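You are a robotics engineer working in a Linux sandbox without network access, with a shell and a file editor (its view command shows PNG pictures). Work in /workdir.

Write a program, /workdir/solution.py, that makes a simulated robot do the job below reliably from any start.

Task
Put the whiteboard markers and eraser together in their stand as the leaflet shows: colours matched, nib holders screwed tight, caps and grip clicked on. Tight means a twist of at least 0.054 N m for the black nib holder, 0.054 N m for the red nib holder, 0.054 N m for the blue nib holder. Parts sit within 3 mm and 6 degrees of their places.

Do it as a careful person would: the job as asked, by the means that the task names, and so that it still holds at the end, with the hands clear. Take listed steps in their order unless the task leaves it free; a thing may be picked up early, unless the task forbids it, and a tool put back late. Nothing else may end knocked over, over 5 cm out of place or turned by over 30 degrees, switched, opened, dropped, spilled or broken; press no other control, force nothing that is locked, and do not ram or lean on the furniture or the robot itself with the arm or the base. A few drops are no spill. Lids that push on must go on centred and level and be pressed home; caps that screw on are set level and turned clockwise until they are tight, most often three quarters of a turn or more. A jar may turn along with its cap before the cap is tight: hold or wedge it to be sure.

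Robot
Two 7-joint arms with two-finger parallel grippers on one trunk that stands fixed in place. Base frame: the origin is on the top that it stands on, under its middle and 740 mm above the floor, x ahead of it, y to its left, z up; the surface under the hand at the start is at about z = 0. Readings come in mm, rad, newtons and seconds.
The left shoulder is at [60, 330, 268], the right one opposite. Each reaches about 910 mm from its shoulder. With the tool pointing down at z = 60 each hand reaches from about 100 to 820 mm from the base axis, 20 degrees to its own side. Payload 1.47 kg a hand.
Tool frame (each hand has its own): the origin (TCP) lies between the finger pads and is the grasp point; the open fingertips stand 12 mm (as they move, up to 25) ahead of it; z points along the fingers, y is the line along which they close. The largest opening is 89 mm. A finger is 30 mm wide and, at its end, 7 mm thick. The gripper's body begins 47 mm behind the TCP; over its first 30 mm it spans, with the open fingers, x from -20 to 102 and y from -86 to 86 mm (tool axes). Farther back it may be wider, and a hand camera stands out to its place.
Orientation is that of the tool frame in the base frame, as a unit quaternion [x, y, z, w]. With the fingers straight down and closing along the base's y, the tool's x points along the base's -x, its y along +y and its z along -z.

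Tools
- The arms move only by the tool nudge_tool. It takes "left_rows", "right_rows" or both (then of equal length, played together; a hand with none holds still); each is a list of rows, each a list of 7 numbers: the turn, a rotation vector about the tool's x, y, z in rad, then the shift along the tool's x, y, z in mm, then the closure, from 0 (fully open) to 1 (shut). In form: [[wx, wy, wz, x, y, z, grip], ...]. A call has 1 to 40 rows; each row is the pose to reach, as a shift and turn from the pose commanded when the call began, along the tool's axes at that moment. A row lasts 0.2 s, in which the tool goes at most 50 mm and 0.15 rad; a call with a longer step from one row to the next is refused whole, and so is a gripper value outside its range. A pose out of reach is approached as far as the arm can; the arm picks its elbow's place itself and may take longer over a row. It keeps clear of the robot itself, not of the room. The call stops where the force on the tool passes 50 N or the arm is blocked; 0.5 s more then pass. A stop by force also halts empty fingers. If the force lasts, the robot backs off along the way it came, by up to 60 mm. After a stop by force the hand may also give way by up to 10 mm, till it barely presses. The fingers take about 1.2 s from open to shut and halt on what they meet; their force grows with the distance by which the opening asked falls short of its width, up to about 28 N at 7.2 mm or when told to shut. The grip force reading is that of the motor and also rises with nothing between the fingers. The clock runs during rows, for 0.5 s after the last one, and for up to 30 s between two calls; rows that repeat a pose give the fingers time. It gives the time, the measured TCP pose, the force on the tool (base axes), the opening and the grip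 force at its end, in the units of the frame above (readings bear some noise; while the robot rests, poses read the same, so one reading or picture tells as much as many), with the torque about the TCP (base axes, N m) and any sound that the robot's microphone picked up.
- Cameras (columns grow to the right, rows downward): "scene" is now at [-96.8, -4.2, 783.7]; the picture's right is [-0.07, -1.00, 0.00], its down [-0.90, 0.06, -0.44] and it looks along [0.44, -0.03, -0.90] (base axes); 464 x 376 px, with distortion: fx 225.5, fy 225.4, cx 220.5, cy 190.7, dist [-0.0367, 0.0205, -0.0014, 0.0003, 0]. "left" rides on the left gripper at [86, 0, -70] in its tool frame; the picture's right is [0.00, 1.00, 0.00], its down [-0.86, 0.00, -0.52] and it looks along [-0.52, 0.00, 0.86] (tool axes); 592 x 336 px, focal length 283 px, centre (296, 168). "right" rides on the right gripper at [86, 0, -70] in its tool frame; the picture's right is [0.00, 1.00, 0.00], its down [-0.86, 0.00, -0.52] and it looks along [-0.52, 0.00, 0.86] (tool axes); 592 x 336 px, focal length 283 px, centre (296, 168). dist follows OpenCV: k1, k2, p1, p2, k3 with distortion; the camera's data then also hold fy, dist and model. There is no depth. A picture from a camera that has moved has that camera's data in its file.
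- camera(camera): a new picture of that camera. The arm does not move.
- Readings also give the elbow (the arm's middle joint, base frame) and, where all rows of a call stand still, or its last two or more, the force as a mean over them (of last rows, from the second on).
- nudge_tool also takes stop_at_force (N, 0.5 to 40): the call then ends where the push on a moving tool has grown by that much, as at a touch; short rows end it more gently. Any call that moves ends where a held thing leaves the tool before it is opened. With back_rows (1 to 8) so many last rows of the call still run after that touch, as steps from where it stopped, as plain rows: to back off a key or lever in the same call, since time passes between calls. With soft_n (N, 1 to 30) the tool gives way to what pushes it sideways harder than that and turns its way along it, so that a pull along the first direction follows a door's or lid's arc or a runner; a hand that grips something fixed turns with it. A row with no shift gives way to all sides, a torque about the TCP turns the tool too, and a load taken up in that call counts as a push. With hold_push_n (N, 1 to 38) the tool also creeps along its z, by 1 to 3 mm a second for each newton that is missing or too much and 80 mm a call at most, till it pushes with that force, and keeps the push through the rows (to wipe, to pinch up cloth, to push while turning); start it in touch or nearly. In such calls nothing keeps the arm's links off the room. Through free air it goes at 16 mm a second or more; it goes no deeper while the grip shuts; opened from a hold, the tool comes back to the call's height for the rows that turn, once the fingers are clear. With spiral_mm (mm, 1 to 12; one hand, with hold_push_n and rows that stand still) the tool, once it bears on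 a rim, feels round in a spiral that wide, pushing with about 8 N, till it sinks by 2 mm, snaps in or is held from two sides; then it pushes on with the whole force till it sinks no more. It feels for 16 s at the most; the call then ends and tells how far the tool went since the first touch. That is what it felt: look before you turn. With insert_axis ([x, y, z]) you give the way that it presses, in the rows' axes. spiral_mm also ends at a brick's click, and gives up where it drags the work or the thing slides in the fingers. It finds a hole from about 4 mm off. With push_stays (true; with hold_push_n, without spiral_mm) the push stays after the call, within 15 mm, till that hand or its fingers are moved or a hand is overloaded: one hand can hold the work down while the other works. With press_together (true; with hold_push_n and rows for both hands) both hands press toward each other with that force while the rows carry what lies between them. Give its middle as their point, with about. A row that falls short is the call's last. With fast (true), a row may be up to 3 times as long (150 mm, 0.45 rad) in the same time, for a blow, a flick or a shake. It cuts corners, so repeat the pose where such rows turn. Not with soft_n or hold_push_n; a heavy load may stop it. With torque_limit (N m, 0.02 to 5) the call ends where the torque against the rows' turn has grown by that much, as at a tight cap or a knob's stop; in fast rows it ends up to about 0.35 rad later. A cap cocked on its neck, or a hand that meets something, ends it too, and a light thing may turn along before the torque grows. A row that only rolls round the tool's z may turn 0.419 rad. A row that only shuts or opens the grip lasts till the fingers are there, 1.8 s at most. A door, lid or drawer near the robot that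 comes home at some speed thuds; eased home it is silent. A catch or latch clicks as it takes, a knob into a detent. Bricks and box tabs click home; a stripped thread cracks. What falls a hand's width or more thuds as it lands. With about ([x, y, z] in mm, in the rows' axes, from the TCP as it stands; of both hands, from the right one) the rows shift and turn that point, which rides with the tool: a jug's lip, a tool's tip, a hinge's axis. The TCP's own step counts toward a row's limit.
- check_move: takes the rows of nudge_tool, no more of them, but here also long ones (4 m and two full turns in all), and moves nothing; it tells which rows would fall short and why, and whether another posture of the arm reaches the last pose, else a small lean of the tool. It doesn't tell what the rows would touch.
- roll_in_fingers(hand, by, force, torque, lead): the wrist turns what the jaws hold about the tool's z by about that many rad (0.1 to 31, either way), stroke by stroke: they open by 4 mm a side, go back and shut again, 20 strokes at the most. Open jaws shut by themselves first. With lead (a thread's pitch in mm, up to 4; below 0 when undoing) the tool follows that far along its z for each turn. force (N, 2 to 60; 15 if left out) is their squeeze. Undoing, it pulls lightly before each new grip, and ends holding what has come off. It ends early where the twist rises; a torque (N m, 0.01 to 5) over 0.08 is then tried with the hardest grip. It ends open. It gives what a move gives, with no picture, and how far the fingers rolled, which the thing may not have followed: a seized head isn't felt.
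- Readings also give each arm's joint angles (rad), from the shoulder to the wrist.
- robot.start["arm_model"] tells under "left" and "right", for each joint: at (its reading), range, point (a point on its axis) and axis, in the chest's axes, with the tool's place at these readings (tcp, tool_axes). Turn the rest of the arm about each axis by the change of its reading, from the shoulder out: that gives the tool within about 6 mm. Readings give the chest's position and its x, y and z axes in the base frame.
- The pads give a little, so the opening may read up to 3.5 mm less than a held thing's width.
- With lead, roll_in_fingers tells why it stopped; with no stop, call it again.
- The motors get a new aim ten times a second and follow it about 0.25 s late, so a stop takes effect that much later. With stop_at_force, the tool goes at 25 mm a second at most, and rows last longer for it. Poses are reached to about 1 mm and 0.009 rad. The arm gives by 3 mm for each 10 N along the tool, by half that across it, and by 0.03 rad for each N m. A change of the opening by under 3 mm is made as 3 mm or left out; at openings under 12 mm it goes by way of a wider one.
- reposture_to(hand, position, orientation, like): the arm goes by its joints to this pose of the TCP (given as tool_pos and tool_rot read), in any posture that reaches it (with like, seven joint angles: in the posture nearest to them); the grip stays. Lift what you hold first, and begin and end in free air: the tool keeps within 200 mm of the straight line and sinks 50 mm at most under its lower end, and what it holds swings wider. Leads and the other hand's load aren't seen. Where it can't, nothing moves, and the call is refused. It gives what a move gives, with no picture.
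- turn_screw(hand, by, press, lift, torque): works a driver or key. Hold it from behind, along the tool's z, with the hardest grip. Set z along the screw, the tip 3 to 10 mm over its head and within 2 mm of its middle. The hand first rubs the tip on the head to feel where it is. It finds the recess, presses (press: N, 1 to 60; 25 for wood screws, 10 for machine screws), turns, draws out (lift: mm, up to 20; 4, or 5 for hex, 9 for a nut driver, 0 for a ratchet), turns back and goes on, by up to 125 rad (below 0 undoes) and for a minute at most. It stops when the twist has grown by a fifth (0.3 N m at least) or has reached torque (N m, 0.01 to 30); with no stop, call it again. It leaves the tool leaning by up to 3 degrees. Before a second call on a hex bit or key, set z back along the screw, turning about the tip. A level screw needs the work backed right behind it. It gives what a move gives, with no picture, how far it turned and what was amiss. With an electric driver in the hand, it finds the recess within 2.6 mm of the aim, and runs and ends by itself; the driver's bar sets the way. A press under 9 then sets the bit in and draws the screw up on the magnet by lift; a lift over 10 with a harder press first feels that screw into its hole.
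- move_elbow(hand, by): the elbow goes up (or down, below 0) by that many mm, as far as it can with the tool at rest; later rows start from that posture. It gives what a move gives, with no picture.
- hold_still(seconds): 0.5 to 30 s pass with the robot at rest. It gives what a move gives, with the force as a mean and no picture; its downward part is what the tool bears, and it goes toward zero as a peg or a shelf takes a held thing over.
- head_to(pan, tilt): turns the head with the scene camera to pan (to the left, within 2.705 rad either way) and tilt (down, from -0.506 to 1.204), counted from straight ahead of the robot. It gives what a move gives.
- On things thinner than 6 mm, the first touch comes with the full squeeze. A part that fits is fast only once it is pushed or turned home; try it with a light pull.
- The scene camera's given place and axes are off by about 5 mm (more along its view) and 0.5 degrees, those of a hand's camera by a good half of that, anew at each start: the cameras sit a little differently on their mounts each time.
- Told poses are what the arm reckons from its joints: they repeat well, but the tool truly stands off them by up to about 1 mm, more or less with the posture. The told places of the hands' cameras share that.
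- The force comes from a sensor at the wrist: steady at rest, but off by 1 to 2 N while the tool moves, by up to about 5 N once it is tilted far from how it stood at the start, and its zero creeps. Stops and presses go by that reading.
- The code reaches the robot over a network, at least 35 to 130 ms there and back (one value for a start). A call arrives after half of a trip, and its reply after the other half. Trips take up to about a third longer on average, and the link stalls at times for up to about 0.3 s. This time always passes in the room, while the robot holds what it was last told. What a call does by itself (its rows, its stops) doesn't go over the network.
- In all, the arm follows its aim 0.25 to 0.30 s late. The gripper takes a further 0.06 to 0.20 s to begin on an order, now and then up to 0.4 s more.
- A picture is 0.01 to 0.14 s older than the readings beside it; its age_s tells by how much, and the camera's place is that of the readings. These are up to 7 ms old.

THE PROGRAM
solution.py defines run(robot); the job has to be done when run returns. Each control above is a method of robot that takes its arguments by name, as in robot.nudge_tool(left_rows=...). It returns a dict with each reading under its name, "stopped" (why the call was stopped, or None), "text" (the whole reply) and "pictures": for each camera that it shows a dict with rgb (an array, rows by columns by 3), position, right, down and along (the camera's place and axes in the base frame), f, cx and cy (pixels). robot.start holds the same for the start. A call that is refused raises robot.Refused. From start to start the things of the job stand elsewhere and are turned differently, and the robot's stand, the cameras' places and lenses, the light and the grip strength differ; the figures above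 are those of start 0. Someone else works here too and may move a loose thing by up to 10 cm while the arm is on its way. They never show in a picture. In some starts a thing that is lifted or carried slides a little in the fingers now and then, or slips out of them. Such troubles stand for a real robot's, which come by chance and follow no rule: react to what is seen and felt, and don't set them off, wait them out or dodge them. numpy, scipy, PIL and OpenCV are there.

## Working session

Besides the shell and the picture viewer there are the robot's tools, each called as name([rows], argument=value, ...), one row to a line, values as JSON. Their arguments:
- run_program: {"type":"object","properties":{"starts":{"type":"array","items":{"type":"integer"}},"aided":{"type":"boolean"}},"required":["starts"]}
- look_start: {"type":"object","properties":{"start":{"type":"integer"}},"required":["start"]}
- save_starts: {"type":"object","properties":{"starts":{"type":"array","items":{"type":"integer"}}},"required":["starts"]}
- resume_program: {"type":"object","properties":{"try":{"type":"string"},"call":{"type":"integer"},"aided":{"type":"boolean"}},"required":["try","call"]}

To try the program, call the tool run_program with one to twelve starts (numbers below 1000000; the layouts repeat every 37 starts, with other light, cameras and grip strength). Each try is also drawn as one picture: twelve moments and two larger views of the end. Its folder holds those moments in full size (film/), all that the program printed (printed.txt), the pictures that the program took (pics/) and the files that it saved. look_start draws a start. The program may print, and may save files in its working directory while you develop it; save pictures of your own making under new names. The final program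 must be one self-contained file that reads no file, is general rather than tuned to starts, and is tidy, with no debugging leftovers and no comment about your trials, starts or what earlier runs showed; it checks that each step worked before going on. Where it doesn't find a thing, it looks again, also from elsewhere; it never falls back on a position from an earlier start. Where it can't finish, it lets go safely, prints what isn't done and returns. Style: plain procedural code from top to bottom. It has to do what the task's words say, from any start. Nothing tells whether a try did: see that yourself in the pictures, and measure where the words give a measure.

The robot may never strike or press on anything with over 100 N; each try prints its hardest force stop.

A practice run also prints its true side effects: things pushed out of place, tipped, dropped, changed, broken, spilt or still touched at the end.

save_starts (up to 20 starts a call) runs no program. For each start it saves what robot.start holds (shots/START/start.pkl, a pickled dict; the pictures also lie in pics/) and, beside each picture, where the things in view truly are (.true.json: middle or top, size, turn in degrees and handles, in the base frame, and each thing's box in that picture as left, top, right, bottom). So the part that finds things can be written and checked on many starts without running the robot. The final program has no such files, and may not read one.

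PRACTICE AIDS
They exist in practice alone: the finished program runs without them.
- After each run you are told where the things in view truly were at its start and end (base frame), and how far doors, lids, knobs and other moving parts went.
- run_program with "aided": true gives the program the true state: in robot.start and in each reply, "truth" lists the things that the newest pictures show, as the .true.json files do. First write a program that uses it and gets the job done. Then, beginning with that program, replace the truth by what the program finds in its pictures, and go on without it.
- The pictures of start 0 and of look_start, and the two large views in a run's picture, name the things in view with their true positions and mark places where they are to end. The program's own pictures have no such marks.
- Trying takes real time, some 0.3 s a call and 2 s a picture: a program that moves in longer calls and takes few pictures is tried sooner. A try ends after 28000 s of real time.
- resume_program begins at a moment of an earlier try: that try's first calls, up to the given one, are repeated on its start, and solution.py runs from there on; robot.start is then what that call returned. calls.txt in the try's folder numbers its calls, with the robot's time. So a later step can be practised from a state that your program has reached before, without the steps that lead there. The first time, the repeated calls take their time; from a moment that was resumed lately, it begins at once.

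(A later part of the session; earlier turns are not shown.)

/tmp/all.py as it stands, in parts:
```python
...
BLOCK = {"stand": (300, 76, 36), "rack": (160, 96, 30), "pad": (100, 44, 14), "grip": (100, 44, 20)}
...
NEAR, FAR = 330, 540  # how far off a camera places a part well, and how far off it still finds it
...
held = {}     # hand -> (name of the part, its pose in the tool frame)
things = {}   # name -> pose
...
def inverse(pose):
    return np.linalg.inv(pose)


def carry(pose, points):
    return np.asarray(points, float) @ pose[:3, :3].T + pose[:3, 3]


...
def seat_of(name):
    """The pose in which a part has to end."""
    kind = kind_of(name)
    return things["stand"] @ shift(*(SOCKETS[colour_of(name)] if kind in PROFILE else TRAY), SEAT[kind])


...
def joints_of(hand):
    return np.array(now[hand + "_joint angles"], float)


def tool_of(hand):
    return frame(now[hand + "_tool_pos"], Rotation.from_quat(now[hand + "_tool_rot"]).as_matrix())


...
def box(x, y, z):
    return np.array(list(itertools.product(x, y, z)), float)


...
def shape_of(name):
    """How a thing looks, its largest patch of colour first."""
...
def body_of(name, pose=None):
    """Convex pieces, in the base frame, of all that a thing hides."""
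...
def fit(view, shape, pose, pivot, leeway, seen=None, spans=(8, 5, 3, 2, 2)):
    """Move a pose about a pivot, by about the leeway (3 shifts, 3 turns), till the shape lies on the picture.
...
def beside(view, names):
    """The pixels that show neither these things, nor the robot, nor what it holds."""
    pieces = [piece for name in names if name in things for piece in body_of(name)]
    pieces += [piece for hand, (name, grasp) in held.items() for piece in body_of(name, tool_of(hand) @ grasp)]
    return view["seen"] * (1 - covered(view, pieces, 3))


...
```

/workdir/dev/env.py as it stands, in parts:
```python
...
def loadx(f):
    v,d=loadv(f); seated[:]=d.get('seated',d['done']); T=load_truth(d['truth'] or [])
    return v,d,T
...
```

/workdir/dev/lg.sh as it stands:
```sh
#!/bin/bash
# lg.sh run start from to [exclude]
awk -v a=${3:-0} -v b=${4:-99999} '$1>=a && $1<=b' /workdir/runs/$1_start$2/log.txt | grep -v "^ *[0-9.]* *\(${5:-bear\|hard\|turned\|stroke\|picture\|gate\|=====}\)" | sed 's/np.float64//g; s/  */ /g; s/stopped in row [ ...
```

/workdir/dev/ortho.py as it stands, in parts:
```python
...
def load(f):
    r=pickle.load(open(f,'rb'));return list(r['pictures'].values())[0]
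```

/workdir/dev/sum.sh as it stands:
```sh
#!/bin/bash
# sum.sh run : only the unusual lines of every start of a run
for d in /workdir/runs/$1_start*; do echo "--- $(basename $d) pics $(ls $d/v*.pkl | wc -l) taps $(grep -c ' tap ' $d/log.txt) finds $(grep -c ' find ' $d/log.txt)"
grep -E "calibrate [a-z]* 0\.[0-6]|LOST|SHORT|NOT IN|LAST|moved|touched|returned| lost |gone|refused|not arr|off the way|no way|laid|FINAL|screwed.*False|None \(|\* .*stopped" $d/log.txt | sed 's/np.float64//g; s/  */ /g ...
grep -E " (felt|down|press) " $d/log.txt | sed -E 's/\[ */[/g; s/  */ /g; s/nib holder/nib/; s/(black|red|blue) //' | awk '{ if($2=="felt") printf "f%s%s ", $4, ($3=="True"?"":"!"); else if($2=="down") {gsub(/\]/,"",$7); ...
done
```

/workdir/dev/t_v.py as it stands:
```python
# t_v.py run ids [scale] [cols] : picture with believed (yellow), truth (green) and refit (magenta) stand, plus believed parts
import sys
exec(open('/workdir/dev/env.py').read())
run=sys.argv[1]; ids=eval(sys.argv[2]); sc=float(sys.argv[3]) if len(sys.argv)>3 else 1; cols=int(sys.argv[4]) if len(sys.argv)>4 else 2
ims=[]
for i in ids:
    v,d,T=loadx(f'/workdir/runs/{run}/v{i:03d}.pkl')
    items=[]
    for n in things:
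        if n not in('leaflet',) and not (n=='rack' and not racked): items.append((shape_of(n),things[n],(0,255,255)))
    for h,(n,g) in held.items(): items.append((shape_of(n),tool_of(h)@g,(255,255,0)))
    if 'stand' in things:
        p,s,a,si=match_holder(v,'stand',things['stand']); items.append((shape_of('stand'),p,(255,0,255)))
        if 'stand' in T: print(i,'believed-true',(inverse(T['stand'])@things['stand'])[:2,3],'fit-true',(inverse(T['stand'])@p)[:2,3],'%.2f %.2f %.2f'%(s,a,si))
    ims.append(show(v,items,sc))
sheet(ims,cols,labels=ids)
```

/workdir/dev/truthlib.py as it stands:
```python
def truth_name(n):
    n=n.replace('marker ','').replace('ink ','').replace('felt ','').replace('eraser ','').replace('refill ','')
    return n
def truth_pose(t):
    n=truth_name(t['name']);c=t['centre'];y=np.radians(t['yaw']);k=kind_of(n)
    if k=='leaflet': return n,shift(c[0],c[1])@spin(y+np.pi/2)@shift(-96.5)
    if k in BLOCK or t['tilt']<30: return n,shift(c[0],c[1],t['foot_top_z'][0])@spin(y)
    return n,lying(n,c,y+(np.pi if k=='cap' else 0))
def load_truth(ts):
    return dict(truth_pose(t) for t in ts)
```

run_program(starts=[1,35,5,23,24,33], aided=true)

```text
start 1: the program ran to its end; ended at 1521 s after 993 calls; force stops 0; side effects: none; picture: runs/029_start1/film.png
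truly, at the start (base frame, mm): marker stand middle [186.0, -234.0, 18.0], turned 97.0 degrees; black marker barrel middle [183.0, -515.0, 48.0], turned 89.0 degrees; black ink cartridge middle [128.0, -459.0, 49.0], turned 89.0 degrees; red marker barrel middle [184.0, -460.0, 48.0], turned 89.0 degrees; red ink cartridge middle [126.0, -569.0, 49.0], turned 89.0 degrees; blue marker barrel middle [182.0, -570.0, 48.0], turned 89.0 degrees; blue ink cartridge middle [127.0, -514.0, 49.0], turned 89.0 degrees; felt pad middle [376.0, -12.0, 9.0], turned -101.0 degrees; black nib holder middle [158.0, -39.0, 9.0], turned -176.0 degrees; black marker cap middle [93.0, 80.0, 11.0], turned -17.0 degrees; red nib holder middle [79.0, -38.0, 9.0], turned 167.0 degrees; red marker cap middle [-35.0, -108.0, 11.0], turned -61.0 degrees; blue nib holder middle [350.0, 114.0, 9.0], turned -47.0 degrees; blue marker cap middle [11.0, -234.0, 11.0], turned 88.0 degrees; eraser grip middle [190.0, 88.0, 10.0], turned -58.0 degrees; refill rack middle [155.0, -515.0, 15.0], turned 89.0 degrees
truly, at the end (base frame, mm): marker stand middle [186.0, -234.0, 18.0], turned 97.0 degrees; black marker barrel middle [192.0, -354.0, 51.0], turned 139.0 degrees; red marker barrel middle [185.0, -297.0, 51.0], turned -30.0 degrees; blue marker barrel middle [178.0, -239.0, 51.0], turned 53.0 degrees; felt pad middle [176.0, -146.0, 40.0], turned 97.0 degrees; black nib holder middle [192.0, -354.0, 115.0], turned 40.0 degrees; black marker cap middle [93.0, 80.0, 11.0], turned -17.0 degrees; red nib holder middle [185.0, -297.0, 110.0], turned -104.0 degrees; red marker cap middle [185.0, -297.0, 123.0], turned 39.0 degrees; blue nib holder middle [178.0, -239.0, 110.0], turned -109.0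 degrees; blue marker cap middle [178.0, -239.0, 123.0], turned 66.0 degrees; eraser grip middle [176.0, -146.0, 55.0], turned 97.0 degrees
Not done: black nib holder, black cap

start 35: the program ran to its end; ended at 1116 s after 701 calls; force stops 0; side effects: none; picture: runs/029_start35/film.png
truly, at the start (base frame, mm): marker stand middle [252.0, -91.0, 18.0], turned -93.0 degrees; black marker barrel middle [312.0, 390.0, 48.0], turned -121.0 degrees; black ink cartridge middle [332.0, 314.0, 49.0], turned -121.0 degrees; red marker barrel middle [284.0, 343.0, 48.0], turned -121.0 degrees; red ink cartridge middle [388.0, 409.0, 49.0], turned -121.0 degrees; blue marker barrel middle [340.0, 438.0, 48.0], turned -121.0 degrees; blue ink cartridge middle [360.0, 362.0, 49.0], turned -121.0 degrees; felt pad middle [422.0, -103.0, 9.0], turned -114.0 degrees; black nib holder middle [463.0, -256.0, 9.0], turned 2.0 degrees; black marker cap middle [80.0, -86.0, 11.0], turned 87.0 degrees; red nib holder middle [51.0, -242.0, 9.0], turned 4.0 degrees; red marker cap middle [110.0, 47.0, 11.0], turned 58.0 degrees; blue nib holder middle [325.0, -338.0, 9.0], turned 93.0 degrees; blue marker cap middle [162.0, 86.0, 11.0], turned -114.0 degrees; eraser grip middle [419.0, 83.0, 10.0], turned 112.0 degrees; refill rack middle [336.0, 376.0, 15.0], turned -121.0 degrees
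truly, at the end (base frame, mm): marker stand middle [252.0, -91.0, 18.0], turned -93.0 degrees; black marker barrel middle [265.0, 29.0, 51.0], turned 37.0 degrees; red marker barrel middle [263.0, -29.0, 51.0], turned 44.0 degrees; blue marker barrel middle [260.0, -87.0, 51.0], turned 8.0 degrees; felt pad middle [247.0, -178.0, 40.0], turned -93.0 degrees; black marker cap middle [265.0, 29.0, 123.0], turned 34.0 degrees; red marker cap middle [263.0, -29.0, 123.0], turned -175.0 degrees; blue nib holder middle [260.0, -87.0, 110.0], turned 169.0 degrees; blue marker cap middle [260.0, -87.0, 123.0], turned 149.0 degrees; eraser grip middle [247.0, -178.0, 55.0], turned 87.0 degrees
The markers and the eraser are together in their stand.

start 5: the program ran to its end; ended at 1151 s after 709 calls; force stops 0; side effects: none; picture: runs/029_start5/film.png
truly, at the start (base frame, mm): marker stand middle [166.0, 21.0, 18.0], turned 64.0 degrees; black marker barrel middle [374.0, 229.0, 48.0], turned -86.0 degrees; black ink cartridge middle [434.0, 178.0, 49.0], turned -86.0 degrees; red marker barrel middle [378.0, 174.0, 48.0], turned -86.0 degrees; red ink cartridge middle [426.0, 288.0, 49.0], turned -86.0 degrees; blue marker barrel middle [370.0, 284.0, 48.0], turned -86.0 degrees; blue ink cartridge middle [430.0, 233.0, 49.0], turned -86.0 degrees; felt pad middle [331.0, -21.0, 9.0], turned 79.0 degrees; black nib holder middle [328.0, -121.0, 9.0], turned -152.0 degrees; black marker cap middle [235.0, -174.0, 11.0], turned -160.0 degrees; red nib holder middle [410.0, 85.0, 9.0], turned 120.0 degrees; red marker cap middle [362.0, -292.0, 11.0], turned 135.0 degrees; blue nib holder middle [254.0, -328.0, 9.0], turned -148.0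 degrees; blue marker cap middle [298.0, -229.0, 11.0], turned 43.0 degrees; eraser grip middle [477.0, -219.0, 10.0], turned 22.0 degrees; refill rack middle [402.0, 231.0, 15.0], turned -86.0 degrees
truly, at the end (base frame, mm): marker stand middle [166.0, 21.0, 18.0], turned 64.0 degrees; black marker barrel middle [107.0, -83.0, 51.0], turned 40.0 degrees; red marker barrel middle [132.0, -31.0, 51.0], turned 103.0 degrees; blue marker barrel middle [157.0, 21.0, 51.0], turned 42.0 degrees; felt pad middle [204.0, 100.0, 40.0], turned 64.0 degrees; black marker cap middle [107.0, -83.0, 123.0], turned -2.0 degrees; red nib holder middle [132.0, -31.0, 110.0], turned -162.0 degrees; red marker cap middle [132.0, -31.0, 123.0], turned -1.0 degrees; blue nib holder middle [157.0, 21.0, 110.0], turned -131.0 degrees; blue marker cap middle [157.0, 21.0, 123.0], turned 3.0 degrees; eraser grip middle [204.0, 100.0, 55.0], turned 64.0 degrees
The markers and the eraser are together in their stand.

start 23: the program ran to its end; ended at 1105 s after 722 calls; force stops 0; side effects: none; picture: runs/029_start23/film.png
truly, at the start (base frame, mm): marker stand middle [282.0, -115.0, 18.0], turned -96.0 degrees; black marker barrel middle [381.0, 156.0, 48.0], turned -106.0 degrees; black ink cartridge middle [419.0, 88.0, 49.0], turned -106.0 degrees; red marker barrel middle [365.0, 103.0, 48.0], turned -106.0 degrees; red ink cartridge middle [450.0, 194.0, 49.0], turned -106.0 degrees; blue marker barrel middle [396.0, 209.0, 48.0], turned -106.0 degrees; blue ink cartridge middle [434.0, 141.0, 49.0], turned -106.0 degrees; felt pad middle [435.0, -266.0, 9.0], turned -101.0 degrees; black nib holder middle [501.0, -473.0, 9.0], turned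 120.0 degrees; black marker cap middle [75.0, -525.0, 11.0], turned -113.0 degrees; red nib holder middle [148.0, -214.0, 9.0], turned -82.0 degrees; red marker cap middle [290.0, -473.0, 11.0], turned -175.0 degrees; blue nib holder middle [221.0, -373.0, 9.0], turned -133.0 degrees; blue marker cap middle [270.0, -423.0, 11.0], turned -100.0 degrees; eraser grip middle [424.0, -402.0, 10.0], turned -4.0 degrees; leaflet middle [610.0, -177.0, 133.0], turned -94.0 degrees
truly, at the end (base frame, mm): marker stand middle [283.0, -115.0, 18.0], turned -96.0 degrees; black marker barrel middle [303.0, 4.0, 51.0], turned 27.0 degrees; red marker barrel middle [297.0, -54.0, 51.0], turned 89.0 degrees; blue marker barrel middle [291.0, -111.0, 51.0], turned 0.0 degrees; felt pad middle [274.0, -202.0, 40.0], turned 84.0 degrees; black marker cap middle [303.0, 4.0, 123.0], turned 44.0 degrees; red marker cap middle [297.0, -54.0, 123.0], turned 161.0 degrees; blue nib holder middle [291.0, -111.0, 110.0], turned -166.0 degrees; blue marker cap middle [291.0, -111.0, 123.0], turned -32.0 degrees; eraser grip middle [274.0, -202.0, 55.0], turned -96.0 degrees
The markers and the eraser are together in their stand.

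start 24: the program ran to its end; ended at 1255 s after 785 calls; force stops 0; side effects: none; picture: runs/029_start24/film.png
truly, at the start (base frame, mm): marker stand middle [174.0, -92.0, 18.0], turned -91.0 degrees; black marker barrel middle [329.0, 145.0, 48.0], turned -124.0 degrees; black ink cartridge middle [346.0, 68.0, 49.0], turned -124.0 degrees; red marker barrel middle [299.0, 99.0, 48.0], turned -124.0 degrees; red ink cartridge middle [406.0, 160.0, 49.0], turned -124.0 degrees; blue marker barrel middle [360.0, 190.0, 48.0], turned -124.0 degrees; blue ink cartridge middle [376.0, 114.0, 49.0], turned -124.0 degrees; felt pad middle [268.0, -419.0, 9.0], turned 12.0 degrees; black nib holder middle [422.0, -380.0, 9.0], turned -87.0 degrees; black marker cap middle [425.0, -285.0, 11.0], turned -171.0 degrees; red nib holder middle [377.0, -82.0, 9.0], turned 161.0 degrees; blue nib holder middle [343.0, -196.0, 9.0], turned 124.0 degrees; blue marker cap middle [349.0, -317.0, 11.0], turned -153.0 degrees; eraser grip middle [462.0, -536.0, 10.0], turned -12.0 degrees; refill rack middle [353.0, 129.0, 15.0], turned -124.0 degrees; leaflet middle [621.0, -117.0, 133.0], turned -99.0 degrees
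truly, at the end (base frame, mm): marker stand middle [174.0, -92.0, 18.0], turned -91.0 degrees; black marker barrel middle [183.0, 28.0, 51.0], turned 44.0 degrees; red marker barrel middle [183.0, -30.0, 51.0], turned 22.0 degrees; blue marker barrel middle [182.0, -88.0, 51.0], turned -12.0 degrees; felt pad middle [174.0, -179.0, 40.0], turned 89.0 degrees; black marker cap middle [183.0, 28.0, 123.0], turned -25.0 degrees; red nib holder middle [183.0, -30.0, 110.0], turned 179.0 degrees; red marker cap middle [183.0, -30.0, 123.0], turned 4.0 degrees; blue nib holder middle [182.0, -88.0, 110.0], turned 139.0 degrees; blue marker cap middle [182.0, -88.0, 123.0], turned -2.0 degrees; eraser grip middle [174.0, -179.0, 55.0], turned -91.0 degrees
The markers and the eraser are together in their stand.

start 33: the program ran to its end; ended at 1484 s after 915 calls; force stops 1, the hardest at 50 N; side effects: none; picture: runs/029_start33/film.png
truly, at the start (base frame, mm): marker stand middle [218.0, 138.0, 18.0], turned -178.0 degrees; black marker barrel middle [213.0, 314.0, 48.0], turned -94.0 degrees; black ink cartridge middle [265.0, 255.0, 49.0], turned -94.0 degrees; red marker barrel middle [209.0, 259.0, 48.0], turned -94.0 degrees; red ink cartridge middle [273.0, 365.0, 49.0], turned -94.0 degrees; blue marker barrel middle [217.0, 369.0, 48.0], turned -94.0 degrees; blue ink cartridge middle [269.0, 310.0, 49.0], turned -94.0 degrees; felt pad middle [264.0, 10.0, 9.0], turned -16.0 degrees; black nib holder middle [320.0, -407.0, 9.0], turned 18.0 degrees; black marker cap middle [329.0, -337.0, 11.0], turned 83.0 degrees; red nib holder middle [295.0, -224.0, 9.0], turned -58.0 degrees; red marker cap middle [335.0, -166.0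, 11.0], turned 77.0 degrees; blue nib holder middle [251.0, -74.0, 9.0], turned 8.0 degrees; blue marker cap middle [338.0, -107.0, 11.0], turned 11.0 degrees; eraser grip middle [206.0, -335.0, 10.0], turned 77.0 degrees; leaflet middle [587.0, -53.0, 133.0], turned -79.0 degrees
truly, at the end (base frame, mm): marker stand middle [218.0, 137.0, 18.0], turned -178.0 degrees; black marker barrel middle [338.0, 134.0, 51.0], turned 98.0 degrees; red marker barrel middle [280.0, 132.0, 51.0], turned 69.0 degrees; blue marker barrel middle [222.0, 130.0, 51.0], turned 97.0 degrees; felt pad middle [130.0, 133.0, 40.0], turned -178.0 degrees; black marker cap middle [338.0, 134.0, 123.0], turned -52.0 degrees; red marker cap middle [280.0, 132.0, 123.0], turned -49.0 degrees; blue marker cap middle [222.0, 130.0, 123.0], turned -132.0 degrees; eraser grip middle [130.0, 133.0, 55.0], turned -178.0 degrees
The markers and the eraser are together in their stand.
```

```bash
cd /workdir; N=12 dev/sum.sh 029
```

```text
--- 029_start1 pics 85 taps 84 finds 9
 0.0 calibrate left 0.46 [-3.44 -1.38 4.43]
 0.0 calibrate right 0.55 [-2.88 0.54 6.81]
 387.9 plan black nib holder None (0.75, (0.32), (0.56))
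 405.5 moved black nib holder [179.73 -38.22 14.79] [168.08 -39.06 0. ]
 411.3 moved black nib holder [168.08 -39.06 0. ] [177.91 -38.51 14.79]
 411.3 plan black nib holder None (0.0, (0.35), (0.35))
 439.2 laid black nib holder [ 306. -145.99 14.79]
 553.6 plan red nib holder None (0.0, (0.45), (0.74))
 583.8 laid red nib holder [ 304.82 -115.12 14.79]
 967.5 no way right [-2.81 -0.25 -0.07 1.55 -0.02 1.7 2.42] [-0.4 -0.25 0. 1.55 0. 1.7 2.42]
 967.5 no way right [-2.81 -0.25 -0.07 1.55 -0.02 1.7 2.42] [ 0. -0.25 0. 1.55 0. 1.7 2.42]
 967.5 no way right [-2.81 -0.25 -0.07 1.55 -0.02 1.7 2.42] [0. 0.1 0. 1.55 0. 1.35 2.42]
bar27 bar0 bar28 bar0 bar28 bar27 bar26 bar0 car0 car-0 car66 car0 f-0.9 nib1 nib-0 f3.1 nib-0 f0.5 nib0 cap-2 P1 P1 cap-1 P1 f-1.0 pad4 pad0 f0.3 gri-0 P1 
--- 029_start23 pics 59 taps 44 finds 15
 436.2 plan red nib holder None (0.0, (0.56), (0.74))
 476.6 laid red nib holder [280.32 103.79 14.79]
 798.0 laid black cap [270.88 124.34 10.5 ]
1105.2 FINAL ('', 10)
bar28 bar24 bar-0 bar28 bar24 bar-1 bar1 car-0 car-0 car-0 f0.6 nib1 nib-0 f-0.1 nib-0 f2.1 nib2 nib0 cap-1 P1 cap0 P1 cap-1 P1 f-0.3 pad0 f0.0 gri-0 P1 
--- 029_start24 pics 78 taps 30 finds 39
 911.0 plan red cap None (1.0, (0.54), (0.86))
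 935.7 laid red cap [326.59 -86.75 10.5 ]
1098.4 laid pad [320. -70. 0.]
1254.5 FINAL ('', 11)
bar24 bar0 bar25 bar1 bar-1 car-0 car-0 car0 f1.1 nib2 nib0 f1.1 nib-0 f2.8 nib-0 cap3 P1 cap0 P1 cap2 P1 f-0.3 pad4 pad-0 f0.2 gri3 gri-0 P1 
--- 029_start33 pics 64 taps 164 finds 11
 273.9 *  (right hand): the held thing left the tool []
 273.9 LOST blue cartridge [270.8 308.2 156.4]
 312.2 returned blue cartridge [270.21 308.03 5. ]
1201.7 *  (right hand): the force on the tool passed its limit at 50 N (the readings are from after 
1222.2 laid pad [320. -10. 0.]
1364.2 laid grip [320. -10. 0.]
1484.0 FINAL ('', 10)
bar3 bar28 bar24 bar-0 bar24 bar1 car-1 car65 car-0 car1 f1.9 nib1 f3.0 nib2 nib0 f2.2 nib8 nib2 nib1 cap18 cap1 P1 cap-1 P1 cap-2 P1 f0.8 pad5 f0.1 pad5 f-0.4 pad5 f-0.3 pad5 f-0.6 pad5 pad0 f0.0 gri3 gri-0 P1 
--- 029_start35 pics 55 taps 41 finds 11
 232.0 refused reposture_to it found no way there; nothing moved
 232.0 off the way left None [-0.5 0.26 1.74 2.01 -0.28 1.19 -0.52] [-0.3 -0.13 0.87 2.35 -0.14 1.08
 400.9 plan red nib holder None (0.6, (0.36), (1.05))
 415.8 SHORT red nib holder [ 1.62 -0.4 70.29]
 416.7 plan red nib holder None (4.62, (0.95), (0.95))
 462.5 laid red nib holder [274.25 245.76 14.79]
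 837.1 plan red cap None (0.2, (0.35), (0.68))
 861.1 laid red cap [302.03 171.07 10.5 ]
1116.2 FINAL ('', 11)
bar0 bar26 bar-0 bar26 bar-0 car-1 car-0 car-0 f-0.0 nib3 nib-0 f-0.0 nib1 nib-1 f-1.9 nib3 nib1 cap-1 P1 cap1 P2 cap-0 P2 f0.1 pad5 pad-0 f4.8 gri-0 P2 
--- 029_start5 pics 54 taps 32 finds 9
 608.7 laid blue nib holder [444.4 29.21 14.79]
1150.4 FINAL ('', 11)
bar23 bar-0 bar27 bar0 bar27 bar24 bar-0 car0 car0 car1 f0.9 nib-1 f0.8 nib-0 f0.6 nib-0 cap-1 P1 cap-1 P2 cap-2 P1 f-0.6 pad5 pad0 f-0.4 gri3 gri-0 P1 
```

```bash
cd /workdir; W=170 dev/lg.sh 029 1 439 555 'picture\|gate\|bear\|tap\|noted\|hold' | head -40; echo; W=170 dev/lg.sh 029 33 1110 1365 'picture\|gate\|noted\|hold' | awk '!/ tap / || n++%12==0' | head -60
```

```text
 439.2 laid black nib holder [ 306. -145.99 14.79]
 439.2 plan black nib holder left (0.0, (0.45), (0.74))
 445.4 follow stand [0.18 3.4 ] -0.5 sup 0.98 agr 0.79 sight 0.34 r 297 steep 0.24
 451.9 gripped black nib holder left 20.7 [-0.29 -0.31 -0.91] [ 0.3 0.3 -0.5]
 468.0 felt True -0.9 [ 0.6 0.8 -0.4]
 473.3 down nib holder True [ 0.9 -0.92 1.3 ] [0.1 0.1 1.1] 20.3
 482.9 down nib holder True [-0.9 -0.72 -0.3 ] [-0.2 0.3 1.3] 20.7
 498.5 follow stand [ 2.81 -0.02] -0.1 sup 1.00 agr 1.00 sight 0.08 r 262 steep 0.95
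 498.5 shown black nib holder 0.52
 525.0 follow stand [-0.77 0.58] 0.0 sup 0.99 agr 1.00 sight 0.80 r 343 steep 0.68
 526.5 follow stand [-1.04 0.53] 0.0 sup 0.99 agr 1.00 sight 0.77 r 345 steep 0.72
 526.5 follow stand [-1.02 0.37] 0.0 sup 0.99 agr 1.00 sight 0.78 r 345 steep 0.72
 532.4 follow stand [-0.89 0.17] 0.0 sup 0.99 agr 1.00 sight 0.81 r 328 steep 0.71
 533.9 follow stand [-0.28 0.25] 0.0 sup 0.99 agr 1.00 sight 0.82 r 340 steep 0.73
 533.9 follow stand [-0.24 0.21] 0.0 sup 0.99 agr 1.00 sight 0.82 r 340 steep 0.73
 538.9 follow stand [-0.42 0.1 ] 0.0 sup 0.99 agr 1.00 sight 0.81 r 323 steep 0.72
 540.4 follow stand [-0.01 0.17] 0.0 sup 0.99 agr 1.00 sight 0.83 r 328 steep 0.76
 540.4 follow stand [0.06 0.04] 0.0 sup 0.99 agr 1.00 sight 0.83 r 328 steep 0.76
 545.2 follow stand [ 0.38 -0.21] -0.0 sup 0.99 agr 1.00 sight 0.81 r 312 steep 0.74
 546.9 follow stand [-0.17 -0.02] 0.0 sup 0.99 agr 1.00 sight 0.84 r 333 steep 0.75
 546.9 follow stand [-0.21 -0.02] 0.0 sup 0.98 agr 1.00 sight 0.84 r 333 steep 0.75
 552.1 follow stand [-0.28 -0.27] 0.0 sup 0.98 agr 1.00 sight 0.81 r 323 steep 0.72
 553.6 follow stand [0.18 0.63] 0.0 sup 0.98 agr 1.00 sight 0.83 r 332 steep 0.75
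 553.6 ===== red nib holder
 553.6 plan red nib holder None (0.0, (0.45), (0.74))

1110.1 felt True 0.1 [-0.5 0. 0.5]
1115.4 down pad True [-0.8 0.06 4.8 ] [-0.2 0.2 1. ] 44.0
1116.5 tap -0.4 [126.7 134.6] [-0.7 -1.9 7.3]
1136.8 tap -1.0 [124.7 133.3] [-0.5 -1.8 6.1]
1156.3 bear [0. 0. 0.] [ 0. -0.1 0.4] [-0.1 -1.7 0.9] []
1157.2 follow stand [-0.77 0.17] 0.0 sup 0.76 agr 1.00 sight 0.28 r 210 steep 0.56
1158.4 follow stand [ 0.9 -0.07] 0.0 sup 0.80 agr 1.00 sight 0.27 r 214 steep 0.54
1162.3 felt True -0.4 [-0.8 0. 0.2]
1166.8 down pad True [-0.29 0.23 4.8 ] [0. 0.1 1.2] 44.0
1169.5 tap 0.0 [117.9 134.7] [-0.6 -2.2 7.5]
1189.8 tap -0.1 [120.5 134. ] [-0.2 -1.2 6.4]
1201.7 *  (right hand): the force on the tool passed its limit at 50 N (the readings are from after the stop) []
1222.2 laid pad [320. -10. 0.]
1222.2 plan pad right (0.0, (0.29), (0.4))
1223.2 follow stand [-7.97 1.22] 0.2 sup 0.93 agr 1.00 sight 0.14 r 210 steep 0.63
1230.4 gripped pad right 44.0 [ 0.19 -0.72 -0.17] [-0.6 0.1 0.2]
1241.0 follow stand [ 0. -0.01] -0.0 sup 0.81 agr 1.00 sight 0.27 r 213 steep 0.55
1244.8 felt True -0.3 [-0.8 -0.1 0.9]
1249.3 down pad True [0.41 0.29 4.8 ] [ 0. -0.4 0.7] 44.0
1253.8 tap -0.4 [122.8 133.7] [-0.5 -1.8 7. ]
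1274.1 tap 0.1 [120.9 137.2] [-1.4 -1.7 7.5]
1290.2 bear [0. 0. 0.] [ 0.3 -0.5 -0.2] [ 0.2 -1.3 0.7] []
1291.1 follow stand [-0.21 0.09] -0.1 sup 0.76 agr 1.00 sight 0.31 r 213 steep 0.55
1295.3 felt True -0.6 [-1. 0. 0.9]
1299.8 down pad True [0.81 0.73 5.1 ] [0.2 0.4 0.5] 44.0
1306.0 tap -0.2 [128.7 135.4] [-1.2 -4.3 7.3]
1310.5 down pad True [ 2.31 -0.57 0.1 ] [-0.1 0.4 0.1] 44.0
1313.7 follow stand [-2.24 -0.22] 0.1 sup 0.79 agr 0.93 sight 0.81 r 232 steep 0.66
1313.7 shown pad 1.00
1313.7 ===== grip
1313.7 plan grip left (0.45, (1.27), (1.76))
1349.8 gripped grip left 44.0 [0.6 0.07 0.43] [ 0.4 0.6 -0.2]
1364.2 laid grip [320. -10. 0.]
1364.2 plan grip right (0.0, (0.42), (0.33))
```

```bash
cd /workdir; awk '$1>1000 && $1<1320' runs/029_start33/log.txt | grep "picture\|follow stand" | cut -c1-110
```

```text
1012.8 picture 48 right
1012.8    follow stand [-3.26 -0.01] 0.2 sup 1.00 agr 0.99 sight 0.58 r 259 steep 0.94
1037.7 picture 49 right
1037.7    follow stand [2.27 0.66] -0.1 sup 0.97 agr 1.00 sight 0.25 r 244 steep 0.55
1055.1 picture 50 right
1055.1    follow stand [ 5.93 -3.02] 0.0 sup 0.74 agr 1.00 sight 0.32 r 213 steep 0.55
1056.3 picture 51 right
1056.3    follow stand [ 1.07 -0.04] 0.0 sup 0.73 agr 1.00 sight 0.29 r 214 steep 0.55
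1106.1 picture 52 right
1106.1    follow stand [0.39 0.22] 0.1 sup 0.73 agr 1.00 sight 0.31 r 213 steep 0.55
1157.2 picture 53 right
1157.2    follow stand [-0.77  0.17] 0.0 sup 0.76 agr 1.00 sight 0.28 r 210 steep 0.56
1158.4 picture 54 right
1158.4    follow stand [ 0.9  -0.07] 0.0 sup 0.80 agr 1.00 sight 0.27 r 214 steep 0.54
1223.2 picture 55 right
1223.2    follow stand [-7.97  1.22] 0.2 sup 0.93 agr 1.00 sight 0.14 r 210 steep 0.63
1241.0 picture 56 right
1241.0    follow stand [ 0.   -0.01] -0.0 sup 0.81 agr 1.00 sight 0.27 r 213 steep 0.55
1291.1 picture 57 right
1291.1    follow stand [-0.21  0.09] -0.1 sup 0.76 agr 1.00 sight 0.31 r 213 steep 0.55
1313.7 picture 58 right
1313.7    follow stand [-2.24 -0.22] 0.1 sup 0.79 agr 0.93 sight 0.81 r 232 steep 0.66
```

```bash
cd /workdir; python3 dev/t_v.py 029_start33 "[50,58]" 1.5 1
```

```text
50 believed-true [-0.12  3.09] fit-true [5.82 0.1 ] 0.74 1.00 0.32
58 believed-true [ 7.16 -0.55] fit-true [ 4.93 -0.78] 0.79 0.93 0.81
```

View /workdir/view/a.png

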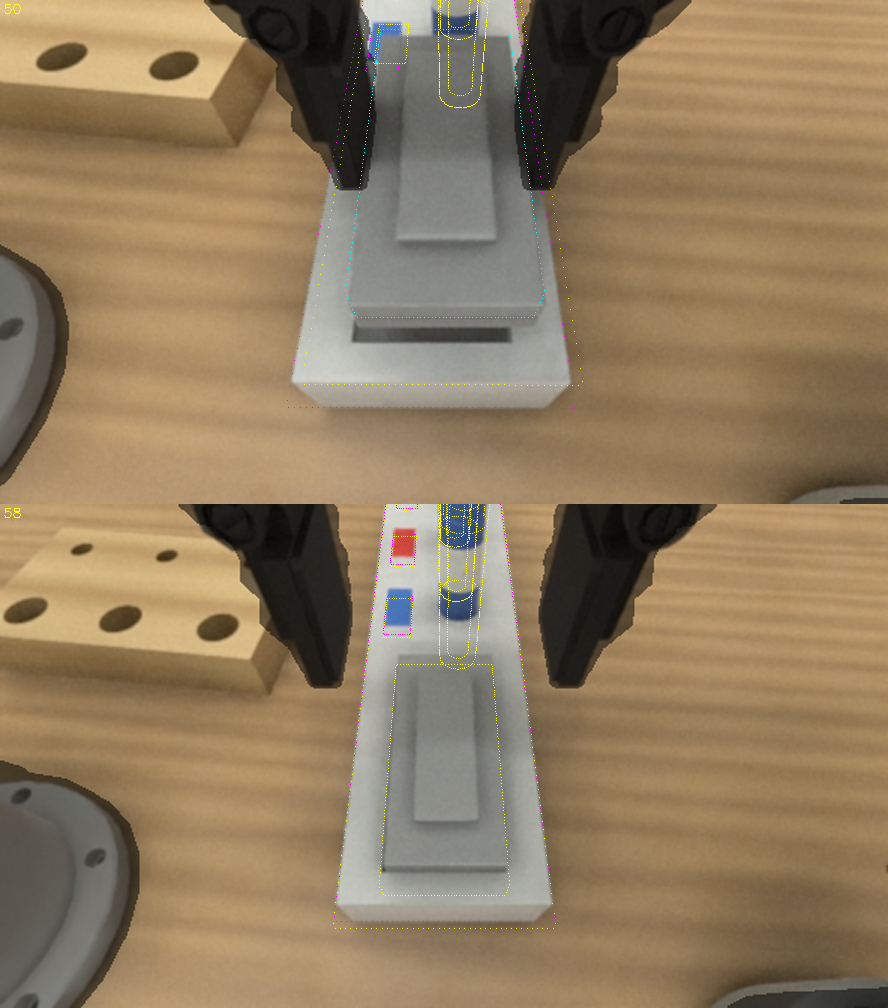

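```bash
cd /workdir; cat > dev/t_stand2.py <<'E'
import sys
exec(open('/workdir/dev/env.py').read())
L,W,H=BLOCK['stand']; top=box((-L/2,L/2),(-W/2,W/2),[H]); labels=shape_of('stand')[1:]
def variants(view,pose):
    eye=carry(inverse(pose),view['pose'][:3,3])
    feet=[top[top[:,i]*np.sign(eye[i])>0]*(1,1,0) for i,half in enumerate((L/2,W/2)) if abs(eye[i])>half]
    return [[top]+[np.vstack([top,f]) [(np.vstack([top,f])[:,:2]==f[0,:2]).all(1)|(np.vstack([top,f])[:,:2]==f[1,:2]).all(1)] for f in c] for k in range(len(feet)+1) for c in itertools.combinations(feet,k)]
R=[]
for f in sorted(sum((glob.glob(f'/workdir/runs/{r}*/v*.pkl') for r in sys.argv[1:]),[])):
    d=pickle.load(open(f,'rb'))
    if d['camera']=='scene' or 'stand' not in d['things']: continue
    p=carry(d['things']['stand'],(0,0,36)); eye=np.array(d['picture']['position'])
    if np.linalg.norm(eye-p)>NEAR or (eye-p)[2]/np.linalg.norm(eye-p)<0.3: continue
    v,d,T=loadx(f)
    if 'stand' not in T: continue
    pose=things['stand']; seen=beside(v,seated+racked); out=[]
    shapes=[[('light',[top])]+labels,[('plain',body_of('stand',np.eye(4)))]+labels]+[[('light',ps)]+labels for ps in variants(v,pose)[1:]]
    for sh in shapes:
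        q,s,si=fit(v,sh,pose,pose,(10,10,0,0,0,0.1),seen,(12,8,5,3,2,2)); out.append((*(inverse(T['stand'])@q)[:2,3],s,si))
    if out[0][3]>0.2: R.append((f,np.array(out)))
pickle.dump(R,open('/tmp/st2.pkl','wb'))
E
time python3 dev/t_stand2.py 028 029 025; cat > /tmp/a.py <<'E'
import pickle,numpy as np
np.set_printoptions(precision=2,suppress=True,linewidth=200)
R=pickle.load(open('/tmp/st2.pkl','rb')); print(len(R))
for nm,ch in(('top',lambda o:0),('box',lambda o:1),('best all',lambda o:o[:,2].argmax()),('best2',lambda o:o[:2,2].argmax()),('best light',lambda o:(o[:,2]*(np.arange(len(o))!=1)).argmax())):
    E=np.array([o[ch(o)] for f,o in R]); e=np.hypot(E[:,0],E[:,1]); print(nm,np.percentile(e,[50,75,90,97,100]),(e>3).sum(),'sup',np.percentile(E[:,2],[3,10,50]))
for f,o in R:
    if np.hypot(*o[0,:2])>3.3 or np.hypot(*o[o[:,2].argmax(),:2])>3.3: print(f[14:],' | '.join('%.1f %.1f %.2f'%tuple(r[:3]) for r in o),'si %.2f'%o[0,3])
E
python3 /tmp/a.py | head -50
```

```text
486
top [1.94 2.29 2.81 4.11 7.96] 35 sup [0.76 0.86 0.99]
box [1.95 2.31 2.87 3.94 8.17] 40 sup [0.74 0.85 0.98]
best all [1.94 2.26 2.76 3.24 7.96] 24 sup [0.87 0.94 0.99]
best2 [1.94 2.26 2.76 3.24 7.96] 24 sup [0.87 0.94 0.99]
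best light [1.91 2.26 2.77 3.28 7.96] 25 sup [0.77 0.9  0.99]
025_start0/v023.pkl -4.6 1.2 0.93 | -7.3 1.2 0.92 | -7.2 1.2 0.92 | -4.8 1.1 0.96 | -7.2 1.1 0.95 si 0.44
025_start0/v032.pkl -3.0 1.4 0.86 | -3.0 1.6 0.80 | -3.0 1.6 0.77 si 0.21
025_start0/v036.pkl -4.7 1.0 0.96 | -4.7 0.7 0.91 | -4.7 1.0 0.96 | -4.7 -2.9 0.55 | -4.7 -2.9 0.55 si 0.37
025_start0/v046.pkl 3.0 -1.8 0.86 | 3.0 -1.8 0.85 si 0.20
025_start0/v050.pkl -2.9 -2.0 0.75 | -3.2 -2.1 0.61 | -2.8 -2.1 0.26 si 0.33
025_start0/v051.pkl -5.0 -5.7 0.59 | -5.2 -5.8 0.42 | -11.2 -5.7 0.56 si 0.29
025_start0/v052.pkl -5.3 -6.0 0.49 | -5.6 -6.0 0.44 | -10.1 -6.0 0.48 si 0.83
028_start17/v035.pkl 0.2 4.1 0.97 | 0.2 6.7 0.85 | 0.2 4.5 0.59 si 0.34
028_start17/v047.pkl 1.3 4.0 0.97 | 1.0 7.1 0.89 | 1.2 5.0 0.50 si 0.34
028_start8/v021.pkl -3.5 -0.9 0.97 | -3.5 -0.9 0.98 si 0.82
029_start33/v043.pkl -3.4 0.8 1.00 | -3.4 0.4 1.00 | -3.4 0.6 1.00 si 0.35
029_start33/v048.pkl -2.4 2.4 1.00 | -2.5 3.0 0.93 | -2.5 3.0 0.86 si 0.58
029_start33/v050.pkl 5.8 0.1 0.74 | -1.2 0.1 0.95 | -1.2 0.1 0.92 si 0.32
029_start33/v051.pkl 6.9 0.1 0.73 | -1.4 0.0 1.00 | -1.4 0.0 0.97 si 0.29
029_start33/v052.pkl 7.2 -0.7 0.73 | -1.1 -0.8 0.97 | -1.1 -0.8 0.93 si 0.31
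029_start33/v053.pkl 6.5 -0.6 0.76 | -1.2 -0.7 0.99 | -1.2 -0.7 0.94 si 0.28
029_start33/v054.pkl 7.4 -0.6 0.80 | -1.3 -0.7 1.00 | -1.3 -0.7 0.97 si 0.27
029_start33/v056.pkl 7.4 -0.6 0.81 | -1.2 -0.8 1.00 | 7.4 -0.7 0.27 si 0.27
029_start33/v057.pkl 7.2 -0.5 0.76 | -1.4 -0.8 0.99 | -1.4 -0.8 0.96 si 0.31
029_start33/v058.pkl 4.9 -0.8 0.79 | -1.3 -0.8 0.99 | -1.3 -0.8 1.00 si 0.81
029_start33/v061.pkl 5.1 -0.4 0.85 | -1.2 -0.5 1.00 | -1.2 -0.4 0.98 si 0.24
029_start33/v063.pkl 4.9 -0.7 0.76 | -1.1 -0.7 0.96 | -1.2 -0.7 0.96 si 0.73
029_start5/v048.pkl -2.1 2.6 0.98 | -2.3 3.2 0.90 | -2.1 2.8 0.56 si 0.45
real	1m36.295s
user	1m33.374s
sys	0m2.901s
```

```bash
cd /workdir; W=170 dev/lg.sh 029 33 1192 1212 'picture\|gate\|noted' | head; awk '$2>1196 && $2<1212' runs/029_start33/calls.txt | tr '\n' ';'; python3 - <<'E'
exec(open('/workdir/dev/env.py').read())
v,d,T=loadx('/workdir/runs/029_start33/v054.pkl'); h='right'; n,g=held[h]; t=tool_of(h)
print(t.round(2)); print(joints_of(h), joints_of('left')); print((inverse(things['stand'])@t)[:3].round(2)); print('pad',(t@g)[:3,3],T['pad'][:3,3], 'seat',seat_of('pad')[:3,3])
E
```

```text
1193.2 hold pad [ 3.15 -0.25 -2.75] 1 w 44.0 
1193.2 tap -0.2 [118.3 132.4] [ 0.2 -2.2 8.1]
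1194.9 hold pad [ 2.72 -0.28 -2.57] 0 w 44.0 
1194.9 tap 0.0 [120.7 136.4] [-0.1 -1.7 6.5]
1196.6 hold pad [ 2.49 -0.28 -2.76] -0 w 44.0 
1196.6 tap -0.2 [115.6 134.4] [-0.3 -1.7 6.3]
1198.3 hold pad [ 1.95 -0.3 -2.85] -0 w 44.0 
1198.3 tap -0.3 [120.1 132.4] [-0.2 -1.2 5.7]
1200.0 hold pad [ 2.17 -0.1 -2.27] -0 w 44.0 
1200.0 tap 0.3 [118.2 138.2] [-0.2 1.1 3.7]
737 1196.6 s nudge_tool;738 1198.3 s nudge_tool;739 1200.0 s nudge_tool;740 1201.7 s nudge_tool;741 1203.4 s nudge_tool;742 1205.1 s nudge_tool;743 1206.8 s nudge_tool;744 1207.7 s nudge_tool;745 1208.8 s nudge_tool;746 1210.8 s reposture_to;[[ -1.    -0.05   0.01 123.5 ]
 [ -0.05   1.     0.   134.1 ]
 [ -0.01   0.    -1.    84.5 ]
 [  0.     0.     0.     1.  ]]
[ 0.55  0.34  0.9   2.22 -0.4   0.74 -1.46] [-1.61  0.09  0.02  1.56 -0.    1.35  2.12]
[[ 1.    0.   -0.01 88.07]
 [ 0.   -1.   -0.   -0.43]
 [-0.01  0.   -1.   84.5 ]]
pad [123.68 134.22  54.33] [121. 134.  54.] seat [123.59 133.67  31.  ]
```

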